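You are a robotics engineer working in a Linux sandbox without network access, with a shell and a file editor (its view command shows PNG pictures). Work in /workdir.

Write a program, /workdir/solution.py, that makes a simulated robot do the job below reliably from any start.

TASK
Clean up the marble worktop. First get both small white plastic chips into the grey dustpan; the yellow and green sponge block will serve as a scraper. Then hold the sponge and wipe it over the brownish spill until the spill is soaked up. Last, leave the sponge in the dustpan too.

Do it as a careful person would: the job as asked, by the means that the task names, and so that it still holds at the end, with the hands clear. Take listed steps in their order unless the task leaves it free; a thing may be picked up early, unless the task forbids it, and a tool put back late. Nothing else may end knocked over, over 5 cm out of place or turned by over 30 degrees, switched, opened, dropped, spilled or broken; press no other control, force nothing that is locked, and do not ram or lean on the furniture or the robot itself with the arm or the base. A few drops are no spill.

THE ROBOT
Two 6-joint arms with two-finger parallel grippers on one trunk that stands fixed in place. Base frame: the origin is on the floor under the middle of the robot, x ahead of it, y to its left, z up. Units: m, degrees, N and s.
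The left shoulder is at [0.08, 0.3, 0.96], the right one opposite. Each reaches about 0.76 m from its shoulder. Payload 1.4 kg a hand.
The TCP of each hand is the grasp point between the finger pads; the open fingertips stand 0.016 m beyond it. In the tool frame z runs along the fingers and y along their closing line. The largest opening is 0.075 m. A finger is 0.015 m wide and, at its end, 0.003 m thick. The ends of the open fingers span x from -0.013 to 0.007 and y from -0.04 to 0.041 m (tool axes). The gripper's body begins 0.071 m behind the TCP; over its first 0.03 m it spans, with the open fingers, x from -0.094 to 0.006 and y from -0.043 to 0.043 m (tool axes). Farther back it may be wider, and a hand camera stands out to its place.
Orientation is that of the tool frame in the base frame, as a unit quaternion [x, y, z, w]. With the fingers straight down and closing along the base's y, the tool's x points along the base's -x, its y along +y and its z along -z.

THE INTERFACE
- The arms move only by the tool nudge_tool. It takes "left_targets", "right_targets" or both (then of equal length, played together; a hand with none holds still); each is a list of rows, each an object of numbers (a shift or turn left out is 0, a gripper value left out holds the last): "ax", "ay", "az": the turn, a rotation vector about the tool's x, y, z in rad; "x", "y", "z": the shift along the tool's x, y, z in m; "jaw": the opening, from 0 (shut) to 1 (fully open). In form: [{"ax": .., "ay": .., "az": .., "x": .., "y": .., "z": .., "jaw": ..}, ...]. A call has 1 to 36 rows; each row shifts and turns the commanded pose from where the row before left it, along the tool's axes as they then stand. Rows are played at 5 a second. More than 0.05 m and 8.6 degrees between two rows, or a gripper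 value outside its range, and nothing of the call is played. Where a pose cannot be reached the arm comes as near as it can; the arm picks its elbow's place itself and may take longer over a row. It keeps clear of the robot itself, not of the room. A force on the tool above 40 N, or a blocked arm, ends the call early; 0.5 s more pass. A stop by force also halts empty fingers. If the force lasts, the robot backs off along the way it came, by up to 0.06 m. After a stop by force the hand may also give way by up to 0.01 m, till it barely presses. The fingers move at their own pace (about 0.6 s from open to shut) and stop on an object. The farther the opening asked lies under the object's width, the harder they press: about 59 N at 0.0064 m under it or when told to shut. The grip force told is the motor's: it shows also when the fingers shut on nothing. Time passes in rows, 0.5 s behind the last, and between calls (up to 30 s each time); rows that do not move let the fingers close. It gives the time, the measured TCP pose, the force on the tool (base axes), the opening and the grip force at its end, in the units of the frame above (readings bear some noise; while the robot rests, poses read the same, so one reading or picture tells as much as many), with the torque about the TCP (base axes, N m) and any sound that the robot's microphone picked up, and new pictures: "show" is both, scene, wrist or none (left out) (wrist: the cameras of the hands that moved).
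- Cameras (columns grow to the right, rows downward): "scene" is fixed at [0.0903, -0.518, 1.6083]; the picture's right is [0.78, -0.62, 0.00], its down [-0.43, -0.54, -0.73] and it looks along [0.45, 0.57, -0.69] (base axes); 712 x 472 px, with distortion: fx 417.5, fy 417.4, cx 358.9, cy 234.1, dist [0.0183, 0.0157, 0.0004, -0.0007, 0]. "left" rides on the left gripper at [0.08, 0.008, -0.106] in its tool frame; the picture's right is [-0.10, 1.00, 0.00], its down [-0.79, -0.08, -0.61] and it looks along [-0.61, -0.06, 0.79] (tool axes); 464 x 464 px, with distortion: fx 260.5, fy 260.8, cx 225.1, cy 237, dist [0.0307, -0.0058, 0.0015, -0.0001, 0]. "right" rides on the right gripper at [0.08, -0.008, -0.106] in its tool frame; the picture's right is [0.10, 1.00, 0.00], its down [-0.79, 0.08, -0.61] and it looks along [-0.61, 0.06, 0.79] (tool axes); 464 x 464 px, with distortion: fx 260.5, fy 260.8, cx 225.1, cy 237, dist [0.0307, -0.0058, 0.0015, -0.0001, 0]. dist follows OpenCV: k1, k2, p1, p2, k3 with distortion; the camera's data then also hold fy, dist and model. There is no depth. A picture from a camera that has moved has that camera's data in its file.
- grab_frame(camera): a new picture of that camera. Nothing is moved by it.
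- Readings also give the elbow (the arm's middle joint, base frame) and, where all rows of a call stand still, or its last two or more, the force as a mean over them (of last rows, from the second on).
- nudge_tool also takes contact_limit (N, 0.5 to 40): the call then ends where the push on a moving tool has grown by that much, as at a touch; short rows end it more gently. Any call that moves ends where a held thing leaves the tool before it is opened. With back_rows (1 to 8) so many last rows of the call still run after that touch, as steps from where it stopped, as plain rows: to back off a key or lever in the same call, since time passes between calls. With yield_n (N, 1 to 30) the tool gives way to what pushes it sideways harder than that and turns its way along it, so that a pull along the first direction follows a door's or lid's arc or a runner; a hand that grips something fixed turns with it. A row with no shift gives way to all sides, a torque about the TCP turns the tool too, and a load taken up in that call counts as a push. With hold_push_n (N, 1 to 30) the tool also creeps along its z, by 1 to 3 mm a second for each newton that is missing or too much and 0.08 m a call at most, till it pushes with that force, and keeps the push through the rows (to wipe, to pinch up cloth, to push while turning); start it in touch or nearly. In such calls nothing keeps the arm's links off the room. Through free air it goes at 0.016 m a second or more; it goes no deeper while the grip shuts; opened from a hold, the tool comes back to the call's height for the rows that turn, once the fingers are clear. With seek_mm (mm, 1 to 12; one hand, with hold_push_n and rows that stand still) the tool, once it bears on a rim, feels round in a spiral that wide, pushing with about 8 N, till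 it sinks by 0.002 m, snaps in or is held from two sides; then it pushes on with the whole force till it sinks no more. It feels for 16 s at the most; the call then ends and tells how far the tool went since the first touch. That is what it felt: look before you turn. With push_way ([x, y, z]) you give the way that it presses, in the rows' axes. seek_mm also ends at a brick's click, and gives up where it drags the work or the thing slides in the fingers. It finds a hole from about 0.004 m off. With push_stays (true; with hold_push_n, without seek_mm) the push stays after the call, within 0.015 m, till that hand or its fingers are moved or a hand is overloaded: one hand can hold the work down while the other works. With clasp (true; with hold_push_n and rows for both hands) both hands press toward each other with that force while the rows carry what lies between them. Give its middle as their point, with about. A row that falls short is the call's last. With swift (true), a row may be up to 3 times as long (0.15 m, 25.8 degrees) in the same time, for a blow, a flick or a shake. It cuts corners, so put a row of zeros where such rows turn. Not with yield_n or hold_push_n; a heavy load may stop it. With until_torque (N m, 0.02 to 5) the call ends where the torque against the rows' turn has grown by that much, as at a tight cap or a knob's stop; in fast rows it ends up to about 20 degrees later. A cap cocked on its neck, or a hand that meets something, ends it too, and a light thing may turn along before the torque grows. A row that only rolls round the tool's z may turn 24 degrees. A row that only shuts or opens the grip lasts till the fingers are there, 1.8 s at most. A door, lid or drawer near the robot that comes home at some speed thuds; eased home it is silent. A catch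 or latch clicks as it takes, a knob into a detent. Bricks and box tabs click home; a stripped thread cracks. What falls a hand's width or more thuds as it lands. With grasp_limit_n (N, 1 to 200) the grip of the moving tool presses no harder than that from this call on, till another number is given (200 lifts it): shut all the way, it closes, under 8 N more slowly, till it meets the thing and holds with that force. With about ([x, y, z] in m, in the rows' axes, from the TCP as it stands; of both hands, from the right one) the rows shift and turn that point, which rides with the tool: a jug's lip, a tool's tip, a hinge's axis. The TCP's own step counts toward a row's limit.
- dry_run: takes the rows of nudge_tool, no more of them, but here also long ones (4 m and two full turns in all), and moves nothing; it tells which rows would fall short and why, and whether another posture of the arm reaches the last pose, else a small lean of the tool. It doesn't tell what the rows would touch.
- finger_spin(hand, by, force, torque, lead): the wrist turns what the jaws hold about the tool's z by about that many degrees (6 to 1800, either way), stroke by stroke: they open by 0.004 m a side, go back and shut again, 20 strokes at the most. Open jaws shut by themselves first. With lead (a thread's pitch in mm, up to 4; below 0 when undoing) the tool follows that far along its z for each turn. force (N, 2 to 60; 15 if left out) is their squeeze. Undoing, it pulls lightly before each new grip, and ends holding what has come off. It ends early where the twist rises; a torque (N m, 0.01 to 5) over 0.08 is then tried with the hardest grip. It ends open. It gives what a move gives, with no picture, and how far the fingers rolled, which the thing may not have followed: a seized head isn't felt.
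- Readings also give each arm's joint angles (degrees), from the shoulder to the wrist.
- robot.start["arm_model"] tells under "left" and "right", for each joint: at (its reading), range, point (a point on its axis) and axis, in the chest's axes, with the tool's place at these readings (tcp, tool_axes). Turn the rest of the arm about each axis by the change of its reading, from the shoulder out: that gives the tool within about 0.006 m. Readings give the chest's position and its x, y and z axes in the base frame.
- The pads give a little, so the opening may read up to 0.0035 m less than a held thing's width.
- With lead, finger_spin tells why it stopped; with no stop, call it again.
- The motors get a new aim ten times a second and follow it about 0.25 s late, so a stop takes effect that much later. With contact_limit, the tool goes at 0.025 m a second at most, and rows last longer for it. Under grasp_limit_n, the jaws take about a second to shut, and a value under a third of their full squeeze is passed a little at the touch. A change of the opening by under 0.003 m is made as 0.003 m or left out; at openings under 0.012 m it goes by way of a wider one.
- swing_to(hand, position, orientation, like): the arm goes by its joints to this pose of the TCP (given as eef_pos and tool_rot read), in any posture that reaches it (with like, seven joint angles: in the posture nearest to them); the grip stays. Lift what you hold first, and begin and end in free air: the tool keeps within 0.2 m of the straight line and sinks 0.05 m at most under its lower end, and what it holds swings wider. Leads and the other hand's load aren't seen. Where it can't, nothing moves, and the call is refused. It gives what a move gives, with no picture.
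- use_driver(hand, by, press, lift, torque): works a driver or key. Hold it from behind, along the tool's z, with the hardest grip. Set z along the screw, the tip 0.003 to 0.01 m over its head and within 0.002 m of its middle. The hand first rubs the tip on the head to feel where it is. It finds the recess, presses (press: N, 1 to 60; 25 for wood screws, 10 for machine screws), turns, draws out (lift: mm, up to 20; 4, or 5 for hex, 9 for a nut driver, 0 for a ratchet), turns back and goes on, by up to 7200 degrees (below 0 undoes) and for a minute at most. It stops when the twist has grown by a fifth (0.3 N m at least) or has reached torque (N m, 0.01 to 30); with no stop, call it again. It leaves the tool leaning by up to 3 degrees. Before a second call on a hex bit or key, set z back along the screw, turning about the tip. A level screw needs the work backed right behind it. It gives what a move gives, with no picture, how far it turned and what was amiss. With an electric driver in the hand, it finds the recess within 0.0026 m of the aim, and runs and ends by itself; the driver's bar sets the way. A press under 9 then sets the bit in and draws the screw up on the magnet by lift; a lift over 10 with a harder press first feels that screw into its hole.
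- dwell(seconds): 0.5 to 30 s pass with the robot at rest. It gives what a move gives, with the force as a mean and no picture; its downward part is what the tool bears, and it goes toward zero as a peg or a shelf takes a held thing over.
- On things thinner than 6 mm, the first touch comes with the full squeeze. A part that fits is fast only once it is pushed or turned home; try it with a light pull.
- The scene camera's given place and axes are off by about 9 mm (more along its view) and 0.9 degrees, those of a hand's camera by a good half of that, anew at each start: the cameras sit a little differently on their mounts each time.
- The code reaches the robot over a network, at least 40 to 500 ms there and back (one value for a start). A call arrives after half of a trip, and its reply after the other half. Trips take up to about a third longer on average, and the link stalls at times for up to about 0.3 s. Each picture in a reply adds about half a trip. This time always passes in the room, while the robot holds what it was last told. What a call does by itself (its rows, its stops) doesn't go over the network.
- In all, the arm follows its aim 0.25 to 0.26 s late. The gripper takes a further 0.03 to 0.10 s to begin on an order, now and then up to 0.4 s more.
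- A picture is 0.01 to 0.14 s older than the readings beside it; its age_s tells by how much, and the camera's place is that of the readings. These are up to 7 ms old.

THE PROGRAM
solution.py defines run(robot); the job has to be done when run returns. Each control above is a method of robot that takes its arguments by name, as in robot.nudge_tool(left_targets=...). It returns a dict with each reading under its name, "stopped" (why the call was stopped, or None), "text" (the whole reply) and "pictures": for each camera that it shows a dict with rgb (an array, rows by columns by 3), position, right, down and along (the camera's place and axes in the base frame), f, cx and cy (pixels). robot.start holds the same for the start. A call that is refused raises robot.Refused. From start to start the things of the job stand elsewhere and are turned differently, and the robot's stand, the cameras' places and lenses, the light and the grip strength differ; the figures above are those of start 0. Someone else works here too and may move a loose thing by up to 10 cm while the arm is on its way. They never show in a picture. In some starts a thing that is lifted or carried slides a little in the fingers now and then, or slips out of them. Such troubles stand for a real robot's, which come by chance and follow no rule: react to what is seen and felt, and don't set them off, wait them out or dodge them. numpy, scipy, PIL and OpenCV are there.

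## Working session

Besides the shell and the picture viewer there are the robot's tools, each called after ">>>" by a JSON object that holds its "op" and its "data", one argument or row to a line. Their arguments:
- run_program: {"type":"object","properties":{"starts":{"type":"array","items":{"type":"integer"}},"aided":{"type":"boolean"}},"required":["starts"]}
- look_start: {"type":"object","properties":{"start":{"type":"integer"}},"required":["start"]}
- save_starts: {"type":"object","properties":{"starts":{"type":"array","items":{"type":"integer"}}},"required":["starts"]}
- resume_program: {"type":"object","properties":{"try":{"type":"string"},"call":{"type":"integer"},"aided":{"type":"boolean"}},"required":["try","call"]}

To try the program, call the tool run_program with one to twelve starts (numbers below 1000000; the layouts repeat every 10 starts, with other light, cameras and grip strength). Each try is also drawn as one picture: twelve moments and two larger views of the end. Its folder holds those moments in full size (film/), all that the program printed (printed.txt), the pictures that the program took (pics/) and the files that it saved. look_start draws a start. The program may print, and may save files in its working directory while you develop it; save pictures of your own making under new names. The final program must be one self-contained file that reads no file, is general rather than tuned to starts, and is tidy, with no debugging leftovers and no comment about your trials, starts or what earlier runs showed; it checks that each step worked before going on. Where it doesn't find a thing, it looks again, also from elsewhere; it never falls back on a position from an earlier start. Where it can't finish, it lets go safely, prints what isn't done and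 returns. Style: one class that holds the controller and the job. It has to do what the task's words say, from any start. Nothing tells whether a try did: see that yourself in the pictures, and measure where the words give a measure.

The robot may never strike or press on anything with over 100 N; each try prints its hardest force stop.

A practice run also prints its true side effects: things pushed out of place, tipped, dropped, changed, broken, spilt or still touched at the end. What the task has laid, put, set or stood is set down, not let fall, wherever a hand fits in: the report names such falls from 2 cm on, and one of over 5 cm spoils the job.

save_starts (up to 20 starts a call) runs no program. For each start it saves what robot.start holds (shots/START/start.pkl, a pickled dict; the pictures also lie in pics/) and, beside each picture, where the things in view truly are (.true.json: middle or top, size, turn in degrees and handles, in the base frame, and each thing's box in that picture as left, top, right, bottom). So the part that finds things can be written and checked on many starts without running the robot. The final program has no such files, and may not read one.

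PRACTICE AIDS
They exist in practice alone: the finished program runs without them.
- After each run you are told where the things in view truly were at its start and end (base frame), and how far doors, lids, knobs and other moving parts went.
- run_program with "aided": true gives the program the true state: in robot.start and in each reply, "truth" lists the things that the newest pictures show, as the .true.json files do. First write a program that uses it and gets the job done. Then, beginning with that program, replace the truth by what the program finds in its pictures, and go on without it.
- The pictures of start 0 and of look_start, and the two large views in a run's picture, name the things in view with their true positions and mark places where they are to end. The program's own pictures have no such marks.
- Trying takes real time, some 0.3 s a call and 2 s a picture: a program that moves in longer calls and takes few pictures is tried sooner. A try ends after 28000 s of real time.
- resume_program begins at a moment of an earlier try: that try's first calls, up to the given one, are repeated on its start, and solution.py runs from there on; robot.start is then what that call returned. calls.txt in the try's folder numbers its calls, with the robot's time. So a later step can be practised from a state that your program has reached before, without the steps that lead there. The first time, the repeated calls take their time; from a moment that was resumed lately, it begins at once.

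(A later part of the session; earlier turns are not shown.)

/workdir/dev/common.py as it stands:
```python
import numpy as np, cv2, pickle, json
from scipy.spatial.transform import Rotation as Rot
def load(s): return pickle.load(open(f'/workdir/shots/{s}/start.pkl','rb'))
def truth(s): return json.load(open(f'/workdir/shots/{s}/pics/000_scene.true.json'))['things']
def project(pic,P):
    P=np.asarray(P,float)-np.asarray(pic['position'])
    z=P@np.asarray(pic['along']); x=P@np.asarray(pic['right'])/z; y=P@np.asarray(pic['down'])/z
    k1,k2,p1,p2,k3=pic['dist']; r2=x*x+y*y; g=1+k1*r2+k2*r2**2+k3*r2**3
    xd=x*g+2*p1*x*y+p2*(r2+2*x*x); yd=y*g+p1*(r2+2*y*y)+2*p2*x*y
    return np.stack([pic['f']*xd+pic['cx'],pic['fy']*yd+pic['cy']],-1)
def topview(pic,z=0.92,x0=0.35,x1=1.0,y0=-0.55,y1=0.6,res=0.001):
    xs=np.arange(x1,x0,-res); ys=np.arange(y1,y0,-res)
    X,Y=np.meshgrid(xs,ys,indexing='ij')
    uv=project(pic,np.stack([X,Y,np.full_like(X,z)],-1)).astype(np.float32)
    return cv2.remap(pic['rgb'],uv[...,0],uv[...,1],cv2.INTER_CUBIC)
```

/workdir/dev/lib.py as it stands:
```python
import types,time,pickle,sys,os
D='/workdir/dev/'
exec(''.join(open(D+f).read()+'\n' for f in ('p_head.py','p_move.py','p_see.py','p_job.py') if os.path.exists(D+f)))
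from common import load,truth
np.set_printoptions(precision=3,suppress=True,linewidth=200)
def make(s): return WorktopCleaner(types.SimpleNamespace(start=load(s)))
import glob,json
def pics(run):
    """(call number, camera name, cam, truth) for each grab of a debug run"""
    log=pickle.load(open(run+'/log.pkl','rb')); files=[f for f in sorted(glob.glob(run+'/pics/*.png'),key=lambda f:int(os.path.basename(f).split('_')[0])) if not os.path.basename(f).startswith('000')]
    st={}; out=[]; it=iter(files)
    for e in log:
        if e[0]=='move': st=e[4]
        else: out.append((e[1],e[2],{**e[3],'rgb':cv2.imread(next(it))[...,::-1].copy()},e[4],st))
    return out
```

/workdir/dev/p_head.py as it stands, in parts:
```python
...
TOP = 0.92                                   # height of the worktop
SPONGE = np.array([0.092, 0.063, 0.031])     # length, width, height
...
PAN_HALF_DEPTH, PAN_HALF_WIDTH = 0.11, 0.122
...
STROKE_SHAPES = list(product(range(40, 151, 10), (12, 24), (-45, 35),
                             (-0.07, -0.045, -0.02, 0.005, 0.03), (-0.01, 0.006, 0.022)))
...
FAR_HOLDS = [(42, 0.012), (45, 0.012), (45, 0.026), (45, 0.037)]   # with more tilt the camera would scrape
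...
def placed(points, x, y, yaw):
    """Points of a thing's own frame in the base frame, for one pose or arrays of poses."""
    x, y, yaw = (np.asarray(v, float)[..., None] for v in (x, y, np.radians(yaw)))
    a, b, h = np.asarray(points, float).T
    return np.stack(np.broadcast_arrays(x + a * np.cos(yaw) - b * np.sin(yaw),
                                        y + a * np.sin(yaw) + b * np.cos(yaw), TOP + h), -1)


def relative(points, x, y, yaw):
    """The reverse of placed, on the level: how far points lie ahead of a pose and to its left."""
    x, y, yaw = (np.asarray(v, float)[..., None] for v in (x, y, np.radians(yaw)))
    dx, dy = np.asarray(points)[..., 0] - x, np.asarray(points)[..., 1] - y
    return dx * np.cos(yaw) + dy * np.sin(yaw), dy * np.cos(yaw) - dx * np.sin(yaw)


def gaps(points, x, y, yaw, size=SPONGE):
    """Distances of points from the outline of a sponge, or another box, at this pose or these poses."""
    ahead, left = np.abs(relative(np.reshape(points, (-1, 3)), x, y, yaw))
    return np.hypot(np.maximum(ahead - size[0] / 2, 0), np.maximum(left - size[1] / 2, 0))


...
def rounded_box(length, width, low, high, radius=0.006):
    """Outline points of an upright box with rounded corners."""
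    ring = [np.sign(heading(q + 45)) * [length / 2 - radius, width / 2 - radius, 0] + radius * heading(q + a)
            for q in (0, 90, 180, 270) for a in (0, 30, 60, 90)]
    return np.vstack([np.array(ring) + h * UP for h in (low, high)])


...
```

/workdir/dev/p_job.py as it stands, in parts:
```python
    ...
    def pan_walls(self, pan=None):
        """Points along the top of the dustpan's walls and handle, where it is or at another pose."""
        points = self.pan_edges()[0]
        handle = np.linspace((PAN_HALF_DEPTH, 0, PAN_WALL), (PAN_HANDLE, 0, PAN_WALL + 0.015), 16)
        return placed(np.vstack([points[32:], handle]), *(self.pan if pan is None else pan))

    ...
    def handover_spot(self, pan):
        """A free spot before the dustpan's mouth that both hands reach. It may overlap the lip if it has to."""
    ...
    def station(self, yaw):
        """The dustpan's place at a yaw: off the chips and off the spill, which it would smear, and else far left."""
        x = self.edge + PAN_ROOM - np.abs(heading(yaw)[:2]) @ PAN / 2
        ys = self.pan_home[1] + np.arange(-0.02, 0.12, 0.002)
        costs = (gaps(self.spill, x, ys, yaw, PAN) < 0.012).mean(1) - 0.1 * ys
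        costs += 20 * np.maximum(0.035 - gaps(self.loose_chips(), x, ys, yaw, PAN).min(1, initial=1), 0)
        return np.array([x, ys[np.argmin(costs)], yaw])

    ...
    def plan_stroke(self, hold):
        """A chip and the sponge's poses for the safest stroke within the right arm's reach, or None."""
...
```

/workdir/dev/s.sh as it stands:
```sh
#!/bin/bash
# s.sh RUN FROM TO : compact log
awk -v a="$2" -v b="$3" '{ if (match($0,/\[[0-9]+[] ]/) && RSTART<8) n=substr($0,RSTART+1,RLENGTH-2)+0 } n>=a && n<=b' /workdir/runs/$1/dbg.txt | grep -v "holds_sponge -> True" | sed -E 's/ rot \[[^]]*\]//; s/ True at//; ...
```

>>> {"op": "run_program", "data": {
  "starts": [1,11,21,31,41,51,61,71,9,19,20,28],
  "aided": true
}}

```text
start 1: the program ran to its end; ended at 701 s after 443 calls; force stops 0; side effects: none; picture: runs/054_start1/film.png
truly, at the start (base frame, m): corner block middle [0.636, -0.285, 0.928], turned 59.0 degrees; dustpan middle [0.678, -0.06, 0.952], turned -180.0 degrees; corner block middle [0.546, -0.377, 0.928], turned 39.0 degrees; sponge middle [0.571, 0.269, 0.936]; work glove middle [0.796, 0.323, 0.929]; work glove middle [0.83, -0.23, 0.929]
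truly, at the end (base frame, m): corner block middle [0.606, -0.022, 0.932], turned -85.0 degrees; dustpan middle [0.674, -0.06, 0.952], turned -178.0 degrees; corner block middle [0.62, -0.062, 0.932], turned 115.0 degrees; sponge middle [0.589, 0.009, 0.952]
truly, parts that move: middle near drawer runner slides from 0 (shut) to 400 (open) mm: 0 at the start, 0 to 0 on the way, 0 at the end; worktop drill trigger slides from 0 (shut) to 7 (open) mm: -0 at the start, -0 to -0 on the way, -0 at the end; worktop drill direction switch slides from -4 (shut) to 4 (open) mm: 4 at the start, 4 to 4 on the way, 4 at the end; top near drawer runner slides from 0 (shut) to 400 (open) mm: 0 at the start, 0 to 0 on the way, 0 at the end
calls 80 chips [(0.178, -0.217, 0.928, 110.0), (0.026, -0.178, 0.928, 101.0)] sponge [(0.05, 0.318)] []
undone 0 {'take_sponge': 5, 'lay_sponge': 5, 'scrape_once': 3, 'lift_pan_along': 4, 'wipe ': 2, 'plan_drag': 0, 'holds_sponge -> False': 0, 'locate_sponge': 1, 'nudge_sponge': 0} !! 2 []

start 11: the program ran to its end; ended at 697 s after 448 calls; force stops 0; side effects: none; picture: runs/054_start11/film.png
truly, at the start (base frame, m): corner block middle [0.636, -0.285, 0.928], turned 59.0 degrees; dustpan middle [0.678, -0.06, 0.952], turned -180.0 degrees; corner block middle [0.546, -0.377, 0.928], turned 39.0 degrees; sponge middle [0.571, 0.269, 0.936]; work glove middle [0.796, 0.323, 0.929]; work glove middle [0.83, -0.23, 0.929]
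truly, at the end (base frame, m): corner block middle [0.57, -0.004, 0.932], turned 85.0 degrees; dustpan middle [0.673, -0.062, 0.952], turned 179.0 degrees; corner block middle [0.593, -0.031, 0.932], turned -84.0 degrees; sponge middle [0.611, 0.018, 0.949]
truly, parts that move: middle near drawer runner slides from 0 (shut) to 400 (open) mm: 0 at the start, 0 to 0 on the way, 0 at the end; worktop drill direction switch slides from -4 (shut) to 4 (open) mm: 4 at the start, 4 to 4 on the way, 4 at the end; worktop drill trigger slides from 0 (shut) to 7 (open) mm: -0 at the start, -0 to -0 on the way, -0 at the end; top near drawer runner slides from 0 (shut) to 400 (open) mm: 0 at the start, 0 to 0 on the way, 0 at the end
calls 80 chips [(0.185, -0.244, 0.928, 91.0), (0.036, -0.264, 0.928, 51.0)] sponge [(0.049, 0.376)] []
undone 0 {'take_sponge': 5, 'lay_sponge': 5, 'scrape_once': 2, 'lift_pan_along': 4, 'wipe ': 2, 'plan_drag': 0, 'holds_sponge -> False': 0, 'locate_sponge': 1, 'nudge_sponge': 0} !! 3 []

start 21: the program ran to its end; ended at 653 s after 413 calls; force stops 0; side effects: none; picture: runs/054_start21/film.png
truly, at the start (base frame, m): corner block middle [0.636, -0.285, 0.928], turned 59.0 degrees; dustpan middle [0.678, -0.06, 0.952], turned -180.0 degrees; corner block middle [0.546, -0.377, 0.928], turned 39.0 degrees; sponge middle [0.571, 0.269, 0.936]; work glove middle [0.796, 0.323, 0.929]; work glove middle [0.83, -0.23, 0.929]
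truly, at the end (base frame, m): corner block middle [0.586, -0.042, 0.932], turned 96.0 degrees; dustpan middle [0.676, -0.063, 0.952], turned 179.0 degrees; corner block middle [0.605, -0.067, 0.932], turned 94.0 degrees; sponge middle [0.62, 0.004, 0.94]
truly, parts that move: middle near drawer runner slides from 0 (shut) to 400 (open) mm: 0 at the start, 0 to 0 on the way, 0 at the end; worktop drill trigger slides from 0 (shut) to 7 (open) mm: -0 at the start, -0 to -0 on the way, -0 at the end; worktop drill direction switch slides from -4 (shut) to 4 (open) mm: 4 at the start, 4 to 4 on the way, 4 at the end
calls 78 chips [(0.18, -0.24, 0.928, 100.0), (0.056, -0.284, 0.928, 94.0)] sponge [(0.139, 0.308)] []
undone 0 {'take_sponge': 5, 'lay_sponge': 5, 'scrape_once': 2, 'lift_pan_along': 4, 'wipe ': 2, 'plan_drag': 0, 'holds_sponge -> False': 0, 'locate_sponge': 1, 'nudge_sponge': 0} !! 3 []

start 31: the program ran to its end; ended at 1014 s after 714 calls; force stops 0; side effects: none; picture: runs/054_start31/film.png
truly, at the start (base frame, m): corner block middle [0.636, -0.285, 0.928], turned 59.0 degrees; dustpan middle [0.678, -0.06, 0.952], turned -180.0 degrees; corner block middle [0.546, -0.377, 0.928], turned 39.0 degrees; sponge middle [0.571, 0.269, 0.936]; work glove middle [0.796, 0.323, 0.929]; work glove middle [0.83, -0.23, 0.929]
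truly, at the end (base frame, m): corner block middle [0.745, -0.209, 0.928], turned 102.0 degrees; dustpan middle [0.676, -0.059, 0.952], turned 179.0 degrees; corner block middle [0.603, -0.047, 0.932], turned -64.0 degrees; sponge middle [0.593, 0.018, 0.941]
truly, parts that move: middle near drawer runner slides from 0 (shut) to 400 (open) mm: 0 at the start, 0 to 0 on the way, 0 at the end; worktop drill direction switch slides from -4 (shut) to 4 (open) mm: 4 at the start, 4 to 4 on the way, 4 at the end; worktop drill trigger slides from 0 (shut) to 7 (open) mm: -0 at the start, -0 to -0 on the way, -0 at the end; top near drawer runner slides from 0 (shut) to 400 (open) mm: 0 at the start, 0 to 0 on the way, 0 at the end
calls 87 chips [(0.183, -0.154, 0.928, 102.0), (0.057, -0.156, 0.928, 38.0)] sponge [(0.086, 0.332)] []
undone 1 {'take_sponge': 11, 'lay_sponge': 11, 'scrape_once': 5, 'lift_pan_along': 4, 'wipe ': 2, 'plan_drag': 7, 'holds_sponge -> False': 0, 'locate_sponge': 1, 'nudge_sponge': 0} !! 4 ['Not done: scrape the chips into the dustpan and put it back.']

start 41: the program ran to its end; ended at 1309 s after 873 calls; force stops 0; side effects: none; picture: runs/054_start41/film.png
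truly, at the start (base frame, m): corner block middle [0.636, -0.285, 0.928], turned 59.0 degrees; dustpan middle [0.678, -0.06, 0.952], turned -180.0 degrees; corner block middle [0.546, -0.377, 0.928], turned 39.0 degrees; sponge middle [0.571, 0.269, 0.936]; work glove middle [0.796, 0.323, 0.929]; work glove middle [0.83, -0.23, 0.929]
truly, at the end (base frame, m): corner block middle [0.748, -0.217, 0.928], turned 96.0 degrees; dustpan middle [0.674, -0.061, 0.952], turned -180.0 degrees; corner block middle [0.6, -0.04, 0.932], turned 82.0 degrees; sponge middle [0.591, 0.016, 0.941]
truly, parts that move: middle near drawer runner slides from 0 (shut) to 400 (open) mm: 0 at the start, 0 to 0 on the way, 0 at the end; worktop drill direction switch slides from -4 (shut) to 4 (open) mm: 4 at the start, 4 to 4 on the way, 4 at the end; worktop drill trigger slides from 0 (shut) to 7 (open) mm: -0 at the start, -0 to -0 on the way, -0 at the end; top near drawer runner slides from 0 (shut) to 400 (open) mm: 0 at the start, 0 to 0 on the way, 0 at the end
calls 83 chips [(0.185, -0.176, 0.928, 99.0), (0.028, -0.192, 0.928, 64.0)] sponge [(0.073, 0.37)] []
undone 1 {'take_sponge': 11, 'lay_sponge': 11, 'scrape_once': 11, 'lift_pan_along': 7, 'wipe ': 2, 'plan_drag': 13, 'holds_sponge -> False': 0, 'locate_sponge': 1, 'nudge_sponge': 0} !! 4 ['Not done: scrape the chips into the dustpan and put it back.']

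start 51: the program ran to its end; ended at 1421 s after 767 calls; force stops 0; side effects: none; picture: runs/054_start51/film.png
truly, at the start (base frame, m): corner block middle [0.636, -0.285, 0.928], turned 59.0 degrees; dustpan middle [0.678, -0.06, 0.952], turned -180.0 degrees; corner block middle [0.546, -0.377, 0.928], turned 39.0 degrees; sponge middle [0.571, 0.269, 0.936]; work glove middle [0.796, 0.323, 0.929]; work glove middle [0.83, -0.23, 0.929]
truly, at the end (base frame, m): corner block middle [0.747, -0.23, 0.928], turned 96.0 degrees; dustpan middle [0.668, -0.071, 0.952], turned 179.0 degrees; corner block middle [0.592, -0.072, 0.932], turned 83.0 degrees; sponge middle [0.581, 0.004, 0.942]
truly, parts that move: worktop drill trigger slides from 0 (shut) to 7 (open) mm: -0 at the start, -0 to -0 on the way, -0 at the end; worktop drill direction switch slides from -4 (shut) to 4 (open) mm: 4 at the start, 4 to 4 on the way, 4 at the end; top near drawer runner slides from 0 (shut) to 400 (open) mm: 0 at the start, 0 to 0 on the way, 0 at the end
calls 114 chips [(0.188, -0.181, 0.928, 89.0), (0.03, -0.281, 0.928, 94.0)] sponge [(0.144, 0.412)] []
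undone 1 {'take_sponge': 11, 'lay_sponge': 11, 'scrape_once': 7, 'lift_pan_along': 4, 'wipe ': 2, 'plan_drag': 8, 'holds_sponge -> False': 0, 'locate_sponge': 1, 'nudge_sponge': 0} !! 2 ['Not done: scrape the chips into the dustpan and put it back.']

start 61: the program ran to its end; ended at 937 s after 618 calls; force stops 0; side effects: none; picture: runs/054_start61/film.png
truly, at the start (base frame, m): corner block middle [0.636, -0.285, 0.928], turned 59.0 degrees; dustpan middle [0.678, -0.06, 0.952], turned -180.0 degrees; corner block middle [0.546, -0.377, 0.928], turned 39.0 degrees; sponge middle [0.571, 0.269, 0.936]; work glove middle [0.796, 0.323, 0.929]; work glove middle [0.83, -0.23, 0.929]
truly, at the end (base frame, m): corner block middle [0.585, 0.052, 0.932], turned -42.0 degrees; dustpan middle [0.672, -0.036, 0.952], turned -177.0 degrees; corner block middle [0.613, -0.032, 0.932], turned -74.0 degrees; sponge middle [0.583, 0.014, 0.953]
truly, parts that move: worktop drill direction switch slides from -4 (shut) to 4 (open) mm: 4 at the start, 4 to 4 on the way, 4 at the end; worktop drill trigger slides from 0 (shut) to 7 (open) mm: -0 at the start, -0 to -0 on the way, -0 at the end; top near drawer runner slides from 0 (shut) to 400 (open) mm: 0 at the start, 0 to 0 on the way, 0 at the end
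calls 78 chips [(0.18, -0.163, 0.928, 94.0), (0.061, -0.165, 0.928, -9.0)] sponge [(0.06, 0.318)] []
undone 0 {'take_sponge': 5, 'lay_sponge': 5, 'scrape_once': 5, 'lift_pan_along': 6, 'wipe ': 8, 'plan_drag': 3, 'holds_sponge -> False': 0, 'locate_sponge': 1, 'nudge_sponge': 0} !! 1 []

start 71: the program ran to its end; ended at 689 s after 427 calls; force stops 0; side effects: none; picture: runs/054_start71/film.png
truly, at the start (base frame, m): corner block middle [0.636, -0.285, 0.928], turned 59.0 degrees; dustpan middle [0.678, -0.06, 0.952], turned -180.0 degrees; corner block middle [0.546, -0.377, 0.928], turned 39.0 degrees; sponge middle [0.571, 0.269, 0.936]; top near drawer runner middle [0.755, -0.456, 0.818], slid to 0.0 (shut 0.0, open 0.4); work glove middle [0.796, 0.323, 0.929]; work glove middle [0.83, -0.23, 0.929]
truly, at the end (base frame, m): corner block middle [0.588, -0.063, 0.932], turned 85.0 degrees; dustpan middle [0.672, -0.062, 0.952], turned 180.0 degrees; corner block middle [0.607, -0.081, 0.932], turned -76.0 degrees; sponge middle [0.594, 0.01, 0.94]
truly, parts that move: top near drawer runner slides from 0 (shut) to 400 (open) mm: 0 at the start, 0 to 0 on the way, 0 at the end; middle near drawer runner slides from 0 (shut) to 400 (open) mm: 0 at the start, 0 to 0 on the way, 0 at the end; worktop drill direction switch slides from -4 (shut) to 4 (open) mm: 4 at the start, 4 to 4 on the way, 4 at the end; worktop drill trigger slides from 0 (shut) to 7 (open) mm: -0 at the start, -0 to -0 on the way, -0 at the end
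calls 86 chips [(0.182, -0.231, 0.928, 98.0), (0.072, -0.332, 0.928, 5.0)] sponge [(0.048, 0.405)] []
undone 0 {'take_sponge': 5, 'lay_sponge': 5, 'scrape_once': 2, 'lift_pan_along': 4, 'wipe ': 2, 'plan_drag': 0, 'holds_sponge -> False': 0, 'locate_sponge': 1, 'nudge_sponge': 0} !! 7 []

start 9: the program ran to its end; ended at 569 s after 369 calls; force stops 0; side effects: none; picture: runs/054_start9/film.png
truly, at the start (base frame, m): corner block middle [0.597, -0.217, 0.928], turned -141.0 degrees; dustpan middle [0.628, -0.06, 0.952], turned -180.0 degrees; corner block middle [0.63, -0.27, 0.928], turned -66.0 degrees; sponge middle [0.526, 0.254, 0.936]; work glove middle [0.746, 0.323, 0.929]
truly, at the end (base frame, m): corner block middle [0.57, -0.085, 0.932], turned 90.0 degrees; dustpan middle [0.629, -0.072, 0.952], turned 179.0 degrees; corner block middle [0.551, -0.038, 0.932], turned -22.0 degrees; sponge middle [0.611, -0.019, 0.94]
truly, parts that move: worktop drill trigger slides from 0 (shut) to 7 (open) mm: -0 at the start, -0 to -0 on the way, -0 at the end; worktop drill direction switch slides from -4 (shut) to 4 (open) mm: 4 at the start, 4 to 4 on the way, 4 at the end; middle near drawer runner slides from 0 (shut) to 400 (open) mm: 0 at the start, 0 to 0 on the way, 0 at the end
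calls 64 chips [(0.155, -0.157, 0.928, -141.0), (0.189, -0.21, 0.928, -66.0)] sponge [(0.056, 0.373)] ['chip missed', 'chip missed']
undone 0 {'take_sponge': 5, 'lay_sponge': 5, 'scrape_once': 1, 'lift_pan_along': 4, 'wipe ': 2, 'plan_drag': 0, 'holds_sponge -> False': 0, 'locate_sponge': 1, 'nudge_sponge': 0} !! 3 []

start 19: the program ran to its end; ended at 756 s after 412 calls; force stops 0; side effects: none; picture: runs/054_start19/film.png
truly, at the start (base frame, m): corner block middle [0.597, -0.217, 0.928], turned -141.0 degrees; dustpan middle [0.628, -0.06, 0.952], turned -180.0 degrees; corner block middle [0.63, -0.27, 0.928], turned -66.0 degrees; sponge middle [0.526, 0.254, 0.936]; work glove middle [0.746, 0.323, 0.929]
truly, at the end (base frame, m): corner block middle [0.58, -0.037, 0.932], turned 102.0 degrees; dustpan middle [0.633, -0.057, 0.952], turned 180.0 degrees; corner block middle [0.562, -0.027, 0.932], turned -78.0 degrees; sponge middle [0.55, -0.094, 0.941]
truly, parts that move: worktop drill trigger slides from 0 (shut) to 7 (open) mm: -0 at the start, -0 to -0 on the way, -0 at the end; worktop drill direction switch slides from -4 (shut) to 4 (open) mm: 4 at the start, 4 to 4 on the way, 4 at the end; top near drawer runner slides from 0 (shut) to 400 (open) mm: 0 at the start, 0 to 0 on the way, 0 at the end
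calls 69 chips [(0.155, -0.157, 0.928, -141.0), (0.032, -0.21, 0.928, -124.0)] sponge [(0.064, 0.401)] ['chip missed']
undone 0 {'take_sponge': 5, 'lay_sponge': 5, 'scrape_once': 2, 'lift_pan_along': 4, 'wipe ': 2, 'plan_drag': 0, 'holds_sponge -> False': 0, 'locate_sponge': 1, 'nudge_sponge': 0} !! 3 []

start 20: the program ran to its end; ended at 744 s after 451 calls; force stops 0; side effects: none; picture: runs/054_start20/film.png
truly, at the start (base frame, m): corner block middle [0.648, -0.13, 0.928], turned 149.0 degrees; dustpan middle [0.628, 0.04, 0.952], turned -180.0 degrees; corner block middle [0.648, -0.298, 0.928], turned 171.0 degrees; sponge middle [0.528, 0.438, 0.936]; top near drawer runner middle [0.705, -0.356, 0.818], slid to 0.0 (shut 0.0, open 0.4)
truly, at the end (base frame, m): corner block middle [0.584, 0.093, 0.932], turned 170.0 degrees; dustpan middle [0.632, 0.032, 0.952], turned 180.0 degrees; corner block middle [0.606, 0.069, 0.932], turned 82.0 degrees; sponge middle [0.568, 0.015, 0.94]
truly, parts that move: top near drawer runner slides from 0 (shut) to 400 (open) mm: 0 at the start, 0 to 0 on the way, 0 at the end; middle near drawer runner slides from 0 (shut) to 400 (open) mm: 0 at the start, 0 to 0 on the way, 0 at the end; worktop drill trigger slides from 0 (shut) to 7 (open) mm: -0 at the start, -0 to -0 on the way, -0 at the end; worktop drill direction switch slides from -4 (shut) to 4 (open) mm: 4 at the start, 4 to 4 on the way, 4 at the end
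calls 66 chips [(0.207, -0.17, 0.928, 149.0), (0.066, -0.154, 0.928, -163.0)] sponge [(0.08, 0.404)] ['chip stays']
undone 0 {'take_sponge': 5, 'lay_sponge': 5, 'scrape_once': 4, 'lift_pan_along': 4, 'wipe ': 2, 'plan_drag': 0, 'holds_sponge -> False': 0, 'locate_sponge': 1, 'nudge_sponge': 0} !! 5 []

start 28: the program ran to its end; ended at 639 s after 416 calls; force stops 0; side effects: none; picture: runs/054_start28/film.png
truly, at the start (base frame, m): corner block middle [0.52, -0.132, 0.928], turned 75.0 degrees; dustpan middle [0.628, 0.04, 0.952], turned -180.0 degrees; corner block middle [0.544, -0.175, 0.928], turned 11.0 degrees; sponge middle [0.496, 0.41, 0.936]; top near drawer runner middle [0.705, -0.356, 0.818], slid to 0.0 (shut 0.0, open 0.4)
truly, at the end (base frame, m): corner block middle [0.588, 0.075, 0.932], turned 33.0 degrees; dustpan middle [0.626, 0.026, 0.952], turned 179.0 degrees; corner block middle [0.575, 0.098, 0.932], turned 9.0 degrees; sponge middle [0.57, 0.009, 0.94]
truly, parts that move: top near drawer runner slides from 0 (shut) to 400 (open) mm: 0 at the start, 0 to 0 on the way, 0 at the end; worktop drill direction switch slides from -4 (shut) to 4 (open) mm: 4 at the start, 4 to 4 on the way, 4 at the end; worktop drill trigger slides from 0 (shut) to 7 (open) mm: -0 at the start, -0 to -0 on the way, -0 at the end
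calls 77 chips [(0.079, -0.172, 0.928, 75.0), (0.028, -0.275, 0.928, 43.0)] sponge [(0.116, 0.336)] ['chip missed']
undone 0 {'take_sponge': 5, 'lay_sponge': 5, 'scrape_once': 2, 'lift_pan_along': 4, 'wipe ': 2, 'plan_drag': 0, 'holds_sponge -> False': 0, 'locate_sponge': 1, 'nudge_sponge': 0} !! 1 []
```

```bash
cd /workdir/dev && for s in 31 41 51 61; do echo == $s; grep -E "plan_drag|scrape_once|TRUE corner|move_pan|chips_in" ../runs/054_start$s/dbg.txt | sed -E 's/  +/ /g; s/\[ /[/g' | cut -c1-130 | head -34; done
```

```text
== 31
 TRUE corner [0.675, -0.214, 0.928] 102.0 0 [0.92, 0.936]
 TRUE corner [0.549, -0.216, 0.928] 38.0 0 [0.92, 0.936]
[130] chips_in -> ([0.553 -0.212 0.92 ], [0.68 -0.209 0.92 ]) 
[152 185s] move_pan 
[191] chips_in -> ([0.679 -0.21 0.92 ], [0.554 -0.212 0.92 ]) 
[245] chips_in -> ([0.673 -0.211 0.92 ], [0.547 -0.213 0.92 ]) 
[245 319s] scrape_once [0.547 -0.213 0.92 ] <(23, 3)>
 TRUE corner [0.569, -0.019, 0.932] 13.0 1 [0.924, 0.94]
 [272] chips_in -> ([0.673 -0.211 0.92 ], [0.568 -0.015 0.92 ]) 
[272] plan_drag -> ([0.673 -0.211 0.92 ], <(8, 3)>, 0.016) 
[272 366s] scrape_once [0.673 -0.211 0.92 ] <(8, 3)> 0.016
 TRUE corner [0.697, -0.211, 0.928] 103.0 0 [0.92, 0.936]
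 TRUE corner [0.569, -0.019, 0.932] 12.0 1 [0.924, 0.94]
 [295] chips_in -> ([0.696 -0.209 0.92 ], [0.567 -0.013 0.92 ]) 
[295] plan_drag -> ([0.696 -0.209 0.92 ], <(8, 3)>, 0.016) 
[295 406s] scrape_once [0.696 -0.209 0.92 ] <(8, 3)> 0.016
 TRUE corner [0.728, -0.215, 0.928] 84.0 0 [0.92, 0.936]
 [318] chips_in -> ([0.727 -0.213 0.92 ], [0.568 -0.014 0.92 ]) 
[318] plan_drag -> None 
[361] chips_in -> ([0.727 -0.213 0.92 ], [0.568 -0.013 0.92 ]) 
[361 502s] move_pan 
[364] chips_in -> ([0.727 -0.213 0.92 ], [0.568 -0.013 0.92 ]) 
[413] chips_in -> ([0.728 -0.213 0.92 ], [0.569 -0.014 0.92 ]) 
[413] plan_drag -> ([0.728 -0.213 0.92 ], <(8, 3)>, 0.016) 
[413 571s] scrape_once [0.728 -0.213 0.92 ] <(8, 3)> 0.016
 TRUE corner [0.728, -0.211, 0.928] 113.0 90 [0.92, 0.936]
 TRUE corner [0.57, -0.019, 0.932] 12.0 1 [0.924, 0.94]
 [436] chips_in -> ([0.569 -0.014 0.92 ], [0.727 -0.211 0.92 ]) 
[436] plan_drag -> ([0.727 -0.211 0.92 ], <(8, 3)>, 0.016) 
[436 611s] scrape_once [0.727 -0.211 0.92 ] <(8, 3)> 0.016
 TRUE corner [0.745, -0.209, 0.928] 102.0 90 [0.92, 0.936]
 TRUE corner [0.571, -0.019, 0.932] 12.0 1 [0.924, 0.94]
 [459] chips_in -> ([0.57 -0.015 0.92 ], [0.744 -0.208 0.92 ]) 
[459] plan_drag -> None 
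== 41
 TRUE corner [0.677, -0.236, 0.928] 99.0 0 [0.92, 0.936]
 TRUE corner [0.52, -0.252, 0.928] 64.0 0 [0.92, 0.936]
[120] chips_in -> ([0.682 -0.24 0.92 ], [0.525 -0.258 0.92 ]) 
[144 178s] move_pan 
[183] chips_in -> ([0.682 -0.24 0.92 ], [0.525 -0.258 0.92 ]) 
[236] chips_in -> ([0.678 -0.236 0.92 ], [0.518 -0.242 0.92 ]) 
[236 314s] scrape_once [0.518 -0.242 0.92 ] <(23, 3)>
 TRUE corner [0.568, -0.006, 0.932] 160.0 1 [0.924, 0.94]
 [265] chips_in -> ([0.568 0. 0.92 ], [0.678 -0.237 0.92 ]) 
[265] plan_drag -> ([0.678 -0.237 0.92 ], <(8, 3)>, 0.016) 
[265 362s] scrape_once [0.678 -0.237 0.92 ] <(8, 3)> 0.016
 TRUE corner [0.691, -0.232, 0.928] 114.0 0 [0.92, 0.936]
 TRUE corner [0.57, -0.007, 0.932] 160.0 1 [0.924, 0.94]
 [286] chips_in -> ([0.569 0. 0.92 ], [0.692 -0.232 0.92 ]) 
[286] plan_drag -> ([0.692 -0.232 0.92 ], <(8, 3)>, 0.016) 
[286 400s] scrape_once [0.692 -0.232 0.92 ] <(8, 3)> 0.016
 TRUE corner [0.708, -0.238, 0.928] 51.0 90 [0.92, 0.936]
 [307] chips_in -> ([0.57 0. 0.92], [0.71 -0.238 0.92 ]) 
[307] plan_drag -> None 
[348] chips_in -> ([0.57 0. 0.92], [0.711 -0.237 0.92 ]) 
[348 493s] move_pan 
 TRUE corner [0.554, -0.012, 0.932] 159.0 1 [0.924, 0.94]
[367] chips_in -> ([0.553 -0.004 0.92 ], [0.711 -0.237 0.92 ]) 
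[419] chips_in -> ([0.555 -0.006 0.92 ], [0.71 -0.239 0.92 ]) 
[419] plan_drag -> ([0.71 -0.239 0.92 ], <(8, 3)>, 0.016) 
[419 595s] scrape_once [0.71 -0.239 0.92 ] <(8, 3)> 0.016
 TRUE corner [0.681, -0.23, 0.928] 122.0 180 [0.92, 0.936]
 TRUE corner [0.555, -0.012, 0.932] 159.0 1 [0.924, 0.94]
 [440] chips_in -> ([0.554 -0.006 0.92 ], [0.685 -0.231 0.92 ]) 
[440] plan_drag -> ([0.685 -0.231 0.92 ], <(8, 3)>, 0.016) 
[440 633s] scrape_once [0.685 -0.231 0.92 ] <(8, 3)> 0.016
 TRUE corner [0.673, -0.234, 0.928] 100.0 90 [0.92, 0.936]
 TRUE corner [0.558, -0.014, 0.932] 158.0 1 [0.924, 0.94]
 [462] chips_in -> ([0.558 -0.008 0.92 ], [0.676 -0.235 0.92 ]) 
== 51
 TRUE corner [0.679, -0.241, 0.928] 89.0 0 [0.92, 0.936]
 TRUE corner [0.522, -0.341, 0.928] 94.0 0 [0.92, 0.936]
[149] chips_in -> ([0.52 -0.347 0.92 ], [0.675 -0.247 0.92 ]) 
[172 271s] move_pan 
[211] chips_in -> ([0.52 -0.348 0.92 ], [0.676 -0.247 0.92 ]) 
[262] chips_in -> ([0.515 -0.341 0.92 ], [0.672 -0.241 0.92 ]) 
[262 442s] scrape_once [0.515 -0.341 0.92 ] <(23, 3)>
 TRUE corner [0.58, -0.027, 0.932] 161.0 1 [0.924, 0.94]
 [290] chips_in -> ([0.672 -0.241 0.92 ]) 
[290] plan_drag -> ([0.672 -0.241 0.92 ], <(8, 3)>, 0.016) 
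[290 499s] scrape_once [0.672 -0.241 0.92 ] <(8, 3)> 0.016
 TRUE corner [0.688, -0.238, 0.928] 128.0 0 [0.92, 0.936]
 TRUE corner [0.58, -0.028, 0.932] 161.0 1 [0.924, 0.94]
 [311] chips_in -> ([0.577 -0.022 0.92 ], [0.681 -0.239 0.92 ]) 
[311] plan_drag -> ([0.681 -0.239 0.92 ], <(8, 3)>, 0.016) 
[311 545s] scrape_once [0.681 -0.239 0.92 ] <(8, 3)> 0.016
 TRUE corner [0.705, -0.236, 0.928] 91.0 0 [0.92, 0.936]
 TRUE corner [0.581, -0.028, 0.932] 161.0 1 [0.924, 0.94]
 [333] chips_in -> ([0.579 -0.022 0.92 ], [0.698 -0.237 0.92 ]) 
[333] plan_drag -> ([0.698 -0.237 0.92 ], <(8, 3)>, 0.016) 
[333 594s] scrape_once [0.698 -0.237 0.92 ] <(8, 3)> 0.016
 TRUE corner [0.722, -0.231, 0.928] 111.0 0 [0.92, 0.936]
 [355] chips_in -> ([0.714 -0.233 0.92 ], [0.58 -0.023 0.92 ]) 
[355] plan_drag -> None 
[398] chips_in -> ([0.713 -0.232 0.92 ], [0.58 -0.023 0.92 ]) 
[398 718s] move_pan 
[401] chips_in -> ([0.713 -0.232 0.92 ], [0.58 -0.023 0.92 ]) 
[454] chips_in -> ([0.714 -0.233 0.92 ], [0.579 -0.024 0.92 ]) 
[454] plan_drag -> ([0.714 -0.233 0.92 ], <(8, 3)>, 0.016) 
[454 819s] scrape_once [0.714 -0.233 0.92 ] <(8, 3)> 0.016
 TRUE corner [0.727, -0.236, 0.928] 90.0 90 [0.92, 0.936]
 [478] chips_in -> ([0.578 -0.023 0.92 ], [0.719 -0.238 0.92 ]) 
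[478] plan_drag -> ([0.719 -0.238 0.92 ], <(8, 3)>, 0.016) 
[478 870s] scrape_once [0.719 -0.238 0.92 ] <(8, 3)> 0.016
== 61
 TRUE corner [0.672, -0.223, 0.928] 94.0 0 [0.92, 0.936]
 TRUE corner [0.553, -0.225, 0.928] -9.0 0 [0.92, 0.936]
[110] chips_in -> ([0.557 -0.229 0.92 ], [0.676 -0.243 0.92 ]) 
[134 174s] move_pan 
[174] chips_in -> ([0.676 -0.228 0.92 ], [0.556 -0.229 0.92 ]) 
[225] chips_in -> ([0.669 -0.214 0.92 ], [0.551 -0.214 0.92 ]) 
[225 313s] scrape_once [0.551 -0.214 0.92 ] <(23, 3)>
 TRUE corner [0.584, -0.009, 0.932] 5.0 1 [0.924, 0.94]
 [249] chips_in -> ([0.583 -0.008 0.92 ], [0.669 -0.214 0.92 ]) 
[249] plan_drag -> ([0.669 -0.214 0.92 ], <(8, 3)>, 0.016) 
[249 358s] scrape_once [0.669 -0.214 0.92 ] <(8, 3)> 0.016
 TRUE corner [0.684, -0.219, 0.928] 152.0 0 [0.92, 0.936]
 TRUE corner [0.584, -0.008, 0.932] 4.0 1 [0.924, 0.94]
 [270] chips_in -> ([0.583 -0.007 0.92 ], [0.681 -0.211 0.92 ]) 
[270] plan_drag -> ([0.681 -0.211 0.92 ], <(8, 3)>, 0.016) 
[270 397s] scrape_once [0.681 -0.211 0.92 ] <(8, 3)> 0.016
 TRUE corner [0.677, -0.226, 0.928] 35.0 90 [0.92, 0.936]
 TRUE corner [0.583, -0.007, 0.932] 4.0 1 [0.924, 0.94]
 [291] chips_in -> ([0.584 -0.006 0.92 ], [0.674 -0.218 0.92 ]) 
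[291] plan_drag -> ([0.674 -0.218 0.92 ], <(8, 3)>, 0.016) 
[291 435s] scrape_once [0.674 -0.218 0.92 ] <(8, 3)> 0.016
 TRUE corner [0.675, -0.242, 0.928] -85.0 90 [0.92, 0.936]
 TRUE corner [0.583, -0.006, 0.932] 4.0 1 [0.924, 0.94]
 [313] chips_in -> ([0.582 -0.005 0.92 ], [0.671 -0.232 0.92 ]) 
[313 474s] scrape_once [0.671 -0.232 0.92 ] <(23, 3)>
 TRUE corner [0.506, -0.015, 0.932] 24.0 90 [0.924, 0.941]
 TRUE corner [0.583, -0.005, 0.932] 3.0 1 [0.924, 0.94]
 [338] chips_in -> ([0.584 -0.004 0.92 ], [0.506 -0.014 0.92 ]) 
[379] chips_in -> ([0.584 -0.004 0.92 ], [0.507 -0.012 0.92 ]) 
[379 582s] move_pan 
 TRUE corner [0.516, 0.007, 0.932] -29.0 90 [0.924, 0.941]
 TRUE corner [0.57, -0.049, 0.932] -50.0 1 [0.924, 0.94]
 TRUE corner [0.556, 0.055, 0.932] -43.0 90 [0.924, 0.941]
 TRUE corner [0.59, -0.019, 0.932] -68.0 1 [0.924, 0.94]
```

```bash
cd /workdir/dev && ./s.sh 054_start31 272 296; ./s.sh 054_start61 249 270 | grep -vE " l |left"; grep -E "run_up|spot_in_pan|lay_sponge|TRUE sponge|TRUE corner|chips_in" ../runs/054_start1/dbg.txt | tail -12 | cut -c1-140;  grep -E "run_up|spot_in_pan|lay_sponge|TRUE sponge|TRUE corner|chips_in" ../runs/054_start11/dbg.txt | tail -10 | cut -c1-140
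```

```text
 [272] find_pan -> [0.583 -0.004 76.25] 
 [272] chips_in -> ([0.673 -0.211 0.92], [0.568 -0.015 0.92]) 
[272] plan_drag -> ([0.673 -0.211 0.92], <(8, 3)>, 0.016) 
[272 366s] scrape_once [0.673 -0.211 0.92] <(8, 3)> 0.016
 [272 366s] hold_pan
 [273] jaws -> 0.0083 
 [274] l [0.539 0.086 1.018] err [5. 1. 8.] F [4.6, -2.3, 3.1] w 0.0083
 [275] l [0.561 0.073 0.957] err [0. 0. 8.] F [-3.9, 2.3, 1.5] w 0.0083
 [276] l press [0.561 0.072 0.931] F [3.5, -1.2, 9.4] w 0.0079
 [277] r [0.632 -0.218 1.013] err [-2. -1. 11.] F [3.1, 0.4, 1.9] w 0.0372
 [278] r [0.646 -0.216 0.974] err [-3. -1. -6.] F [-9.7, -2.2, -4.3] w 0.0372
 T sponge [0.653, -0.219, 0.956] 0.978
 [280] r [0.652 -0.214 0.977] err [2. 0. 6.] F [-7.5, -1.0, -3.2] w 0.0372
 [281] r [0.651 -0.215 0.969] err [2. -0. -2.] F [-10.6, -2.0, -4.0] w 0.0374
 [282] r press [0.654 -0.214 0.965] F [6.2, 0.9, 3.5] w 0.0374
 [283] r [0.611 -0.23 0.955] err [1. 4. -10.] F [7.9, 0.7, 2.1] w 0.0374
 [284] r [0.585 -0.246 0.952] err [5. 2. -3.] F [7.5, 2.0, 3.4] w 0.0374
 [285] r [0.577 -0.27 0.973] err [-11. -5. -13.] F [-5.1, 0.2, -3.0] w 0.0372
 [286] r [0.576 -0.271 0.992] err [-1. -1. 2.] F [-2.3, 1.0, -1.8] w 0.0372
 T sponge [0.586, -0.269, 0.975] 0.997
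 [288] l False at [0.538 0.083 0.994] err [3. -2. -32.] F [-1.0, 1.9, -0.7] w 0.0083
 [289] l [0.534 0.085 1.011] err [-1. 1. -14.] F [0.3, 0.3, -1.3] w 0.0083
 [290] l [0.535 0.085 1.022] err [-0. 0. -3.] F [3.4, -1.1, 0.4] w 0.0083
 [291] l [0.168 0.529 1.023] err [3. 2. -2.] F [0.1, 2.8, 0.7] w 0.0083
 [292] jaws -> 0.0747 
 [292 404s] lookout right <(12, 3)>
 [293] r [0.554 -0.446 0.994] err [2. 1. -8.] F [-2.5, 0.5, -4.4] w 0.0372
 T sponge [0.564, -0.443, 0.976] 0.998
 T corner [0.697, -0.211, 0.928] 103.0 0 [0.92, 0.936]
 T corner [0.569, -0.019, 0.932] 12.0 1 [0.924, 0.94]
 [295] find_pan -> [0.584 -0.004 76.25] 
 [295] chips_in -> ([0.696 -0.209 0.92], [0.567 -0.013 0.92]) 
[295] plan_drag -> ([0.696 -0.209 0.92], <(8, 3)>, 0.016) 
[295 406s] scrape_once [0.696 -0.209 0.92] <(8, 3)> 0.016
 [295 406s] hold_pan
 [296] jaws -> 0.0076 
 [249] find_pan -> [0.591 -0.006 81.75] 
 [249] chips_in -> ([0.583 -0.008 0.92], [0.669 -0.214 0.92]) 
[249] plan_drag -> ([0.669 -0.214 0.92], <(8, 3)>, 0.016) 
[249 358s] scrape_once [0.669 -0.214 0.92] <(8, 3)> 0.016
 [249 358s] hold_pan
 [250] jaws -> 0.007 
 [254] r [0.629 -0.216 1.013] err [-2. 3. 10.] F [-14.0, -2.3, -5.7] w 0.0378
 [255] r [0.646 -0.217 0.979] err [1. 1. -2.] F [-11.2, -1.2, -4.2] w 0.0378
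 T sponge [0.655, -0.216, 0.96] 0.98
 [257] r [0.647 -0.217 0.971] err [1. 0. -1.] F [7.1, 1.0, 4.0] w 0.0378
 [258] r press [0.649 -0.217 0.965] F [6.4, 2.4, 4.3] w 0.0378
 [259] r [0.611 -0.235 0.957] err [2. 1. -8.] F [11.7, 2.2, 3.2] w 0.0378
 [260] r [0.586 -0.249 0.953] err [4. 1. -4.] F [6.7, 1.8, 2.4] w 0.0378
 [261] r [0.578 -0.272 0.977] err [-10. -3. -11.] F [-5.4, -0.1, -2.4] w 0.0378
 [262] r [0.579 -0.273 0.995] err [1. -0. 4.] F [-5.1, 0.7, -1.7] w 0.0378
 T sponge [0.589, -0.271, 0.977] 0.998
 [267] jaws -> 0.0749 
 [267 395s] lookout right <(12, 3)>
 [268] r [0.555 -0.445 0.992] err [2. 1. -11.] F [6.3, -1.7, 0.3] w 0.0378
 T sponge [0.567, -0.444, 0.973] 0.994
 T corner [0.684, -0.219, 0.928] 152.0 0 [0.92, 0.936]
 T dustpa [0.602, 0.049, 0.952] -98.0 0 [0.92, 0.984] C=[0.593 -0.012 0.952]
 T corner [0.584, -0.008, 0.932] 4.0 1 [0.924, 0.94]
 [270] find_pan -> [0.59 -0.005 81.25] 
 [270] chips_in -> ([0.583 -0.007 0.92], [0.681 -0.211 0.92]) 
[270] plan_drag -> ([0.681 -0.211 0.92], <(8, 3)>, 0.016) 
[270 397s] scrape_once [0.681 -0.211 0.92] <(8, 3)> 0.016
 [270 397s] hold_pan
     TRUE sponge [0.561, 0.442, 0.985]   1.005
    TRUE sponge [0.561, 0.441, 0.985]   1.005
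     TRUE sponge [0.582, 0.124, 0.966]   0.987
     TRUE sponge [0.585, 0.15, 0.98]   1.0
     TRUE sponge [0.561, 0.444, 0.991]   1.01
[430] chips_in -> ([ 0.619 -0.06   0.92 ], [ 0.602 -0.02   0.92 ])  
[430] spot_in_pan -> [  0.581  -0.005 -12.25 ]  
[430] run_up_in_pan -> [0.04  0.002]  
[430 679s] lay_sponge left 0.5809 -0.004552 -12.25
     TRUE sponge [0.543, 0.002, 0.954]   0.975
      TRUE sponge [0.589, 0.009, 0.952]   0.979
     TRUE corner [0.606, -0.022, 0.932] -85.0 90 [0.924, 0.94]
[423] chips_in -> ([0.574 0.003 0.92 ], [ 0.592 -0.024  0.92 ])  
[423] spot_in_pan -> [ 0.59   0.001 -1.   ]  1.6s
[423] run_up_in_pan -> [ 0. -0.]  
[423 653s] lay_sponge left 0.59 0.001065 -1
     TRUE sponge [0.592, 0.01, 0.968]   0.988
      TRUE sponge [0.602, 0.016, 0.952]   0.979
      TRUE sponge [0.606, 0.018, 0.951]   0.977
      TRUE sponge [0.611, 0.018, 0.949]   0.975
     TRUE corner [0.57, -0.004, 0.932] 85.0 1 [0.924, 0.94]
     TRUE corner [0.593, -0.031, 0.932] -84.0 0 [0.924, 0.94]
```

```bash
cd /workdir/dev && cp p_job.py p_job.drag && cp p_job.bak052 p_job.py && cat > t47.py <<'E'
from lib import *
from multiprocessing import Pool
def setup(edge,y0,chips,dy=0.2):
    j=make(2); j.clutter=np.zeros((0,3)); j.edge=edge; j.pan=j.pan_home=np.array([edge+0.125,y0,0.0])
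    j.spill=np.array([edge+0.12,y0+dy,TOP])+np.random.default_rng(0).uniform(-1,1,(200,3))*[0.035,0.025,0]
    j.chips=[np.array([edge+a,y0+b,TOP]) for a,b in chips]; return j
def one(a):
    edge,y0,chip,yaw=a; j=setup(edge,y0,[chip]); j.pan=j.station(yaw); out=''
    for k,hold in enumerate(FAR_HOLDS):
        s=j.plan_stroke(hold)
        if s: return f'{k}'
    return '-'
if __name__=='__main__':
    for edge,y0 in ((0.492,-0.06),(0.492,-0.01),(0.442,-0.06),(0.442,-0.11)):
        for dy in (0.18,0.23):
            j=setup(edge,y0,[(0.18,-0.2),(0.06,-0.3)],dy); r=[]
            for yaw in (100,94,88,82,76):
                pan=j.station(yaw); sp=j.handover_spot(pan)
                corner=relative(placed(rounded_box(*SPONGE[:2],0,0),*sp),*pan)[0].max()+PAN_HALF_DEPTH
                r.append(f'{yaw}: y{pan[1]-y0:.2f} lip{corner:+.3f} wall{gaps(j.pan_walls(pan),*sp).min():.3f}')
            print(edge,y0,dy,' | '.join(r))
    with Pool(2) as p:
        for yaw in (88,96):
            print('yaw',yaw)
            for dy in (-0.15,-0.2,-0.26,-0.33):
                print('  ',dy,p.map(one,[(0.492,-0.06,(dx,dy),yaw) for dx in (0.16,0.18,0.2,0.22)]))
E
timeout 570 python3 t47.py
```

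```text
0.492 -0.06 0.18 100: y0.02 lip+0.077 wall0.000 | 94: y0.03 lip+0.059 wall0.000 | 88: y0.03 lip+0.048 wall0.004 | 82: y0.03 lip+0.041 wall0.029 | 76: y0.03 lip+0.036 wall0.052
0.492 -0.06 0.23 100: y0.07 lip+0.044 wall0.011 | 94: y0.08 lip+0.033 wall0.011 | 88: y0.08 lip+0.030 wall0.012 | 82: y0.08 lip+0.023 wall0.036 | 76: y0.08 lip+0.022 wall0.056
0.492 -0.01 0.18 100: y0.02 lip+0.044 wall0.011 | 94: y0.03 lip+0.033 wall0.011 | 88: y0.03 lip+0.030 wall0.012 | 82: y0.03 lip+0.023 wall0.036 | 76: y0.03 lip+0.022 wall0.056
0.492 -0.01 0.23 100: y0.07 lip+0.035 wall0.009 | 94: y0.08 lip+0.027 wall0.014 | 88: y0.08 lip+0.000 wall0.020 | 82: y0.08 lip-0.007 wall0.044 | 76: y0.08 lip-0.012 wall0.066
0.442 -0.06 0.18 100: y0.02 lip+0.049 wall0.012 | 94: y0.03 lip+0.033 wall0.011 | 88: y0.03 lip+0.030 wall0.012 | 82: y0.03 lip+0.027 wall0.035 | 76: y0.03 lip+0.022 wall0.056
0.442 -0.06 0.23 100: y0.07 lip+0.034 wall0.018 | 94: y0.08 lip+0.026 wall0.024 | 88: y0.08 lip+0.006 wall0.029 | 82: y0.08 lip-0.012 wall0.045 | 76: y0.08 lip-0.017 wall0.068
0.442 -0.11 0.18 100: y0.02 lip+0.095 wall0.011 | 94: y0.03 lip+0.078 wall0.007 | 88: y0.03 lip+0.068 wall0.012 | 82: y0.03 lip+0.056 wall0.023 | 76: y0.03 lip+0.051 wall0.045
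0.442 -0.11 0.23 100: y0.07 lip+0.049 wall0.012 | 94: y0.08 lip+0.033 wall0.011 | 88: y0.08 lip+0.030 wall0.012 | 82: y0.08 lip+0.027 wall0.035 | 76: y0.08 lip+0.022 wall0.056
yaw 88
   -0.15 ['0', '0', '-', '-']
   -0.2 ['0', '0', '1', '-']
   -0.26 ['0', '0', '0', '2']
   -0.33 ['0', '0', '0', '2']
yaw 96
   -0.15 ['0', '0', '1', '-']
   -0.2 ['0', '0', '0', '2']
   -0.26 ['0', '0', '0', '2']
   -0.33 ['0', '0', '0', '2']
```

```bash
cd /workdir/dev && cat > t48.py <<'E'
from t47 import *
import lib
def two(a):
    edge,y0,chip,yaw,sides,offs=a
    lib.STROKE_SHAPES[:]=list(product(range(60,131,10),(12,24),(-45,35),sides,offs))
    j=setup(edge,y0,[chip],0.21); j.pan=j.station(yaw)
    for k,hold in enumerate(FAR_HOLDS[:3]):
        if j.plan_stroke(hold): return f'{k}'
    return '-'
with Pool(2) as p:
    for yaw,sides,offs in ((88,(-0.07,-0.045),(0.022,)),(88,(-0.09,-0.07),(0.022,)),(88,(-0.07,-0.045),(0.022,0.032)),(88,(-0.09,-0.07),(0.022,0.032)),(94,(-0.09,-0.07),(0.022,0.032)),(82,(-0.09,-0.07),(0.022,0.032)),(76,(-0.09,-0.07),(0.022,0.032))):
        print('yaw',yaw,sides,offs,[''.join(p.map(two,[(0.492,-0.06,(dx,dy),yaw,sides,offs) for dx in (0.15,0.165,0.18,0.19,0.2,0.21,0.22)])) for dy in (-0.15,-0.2,-0.26,-0.33)])
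E
timeout 570 python3 t48.py
```

```text
yaw 88 (-0.07, -0.045) (0.022,) ['0001---', '000001-', '0000012', '0000012']
yaw 88 (-0.09, -0.07) (0.022,) ['000012-', '0000012', '0000011', '0000012']
yaw 88 (-0.07, -0.045) (0.022, 0.032) ['00002--', '0000012', '0000001', '0000011']
yaw 88 (-0.09, -0.07) (0.022, 0.032) ['000002-', '0000001', '0000001', '0000001']
yaw 94 (-0.09, -0.07) (0.022, 0.032) ['0000002', '0000001', '0000001', '0000001']
yaw 82 (-0.09, -0.07) (0.022, 0.032) ['0002---', '000002-', '0000012', '0000012']
yaw 76 (-0.09, -0.07) (0.022, 0.032) ['01-----', '0002---', '000012-', '000002-']
```

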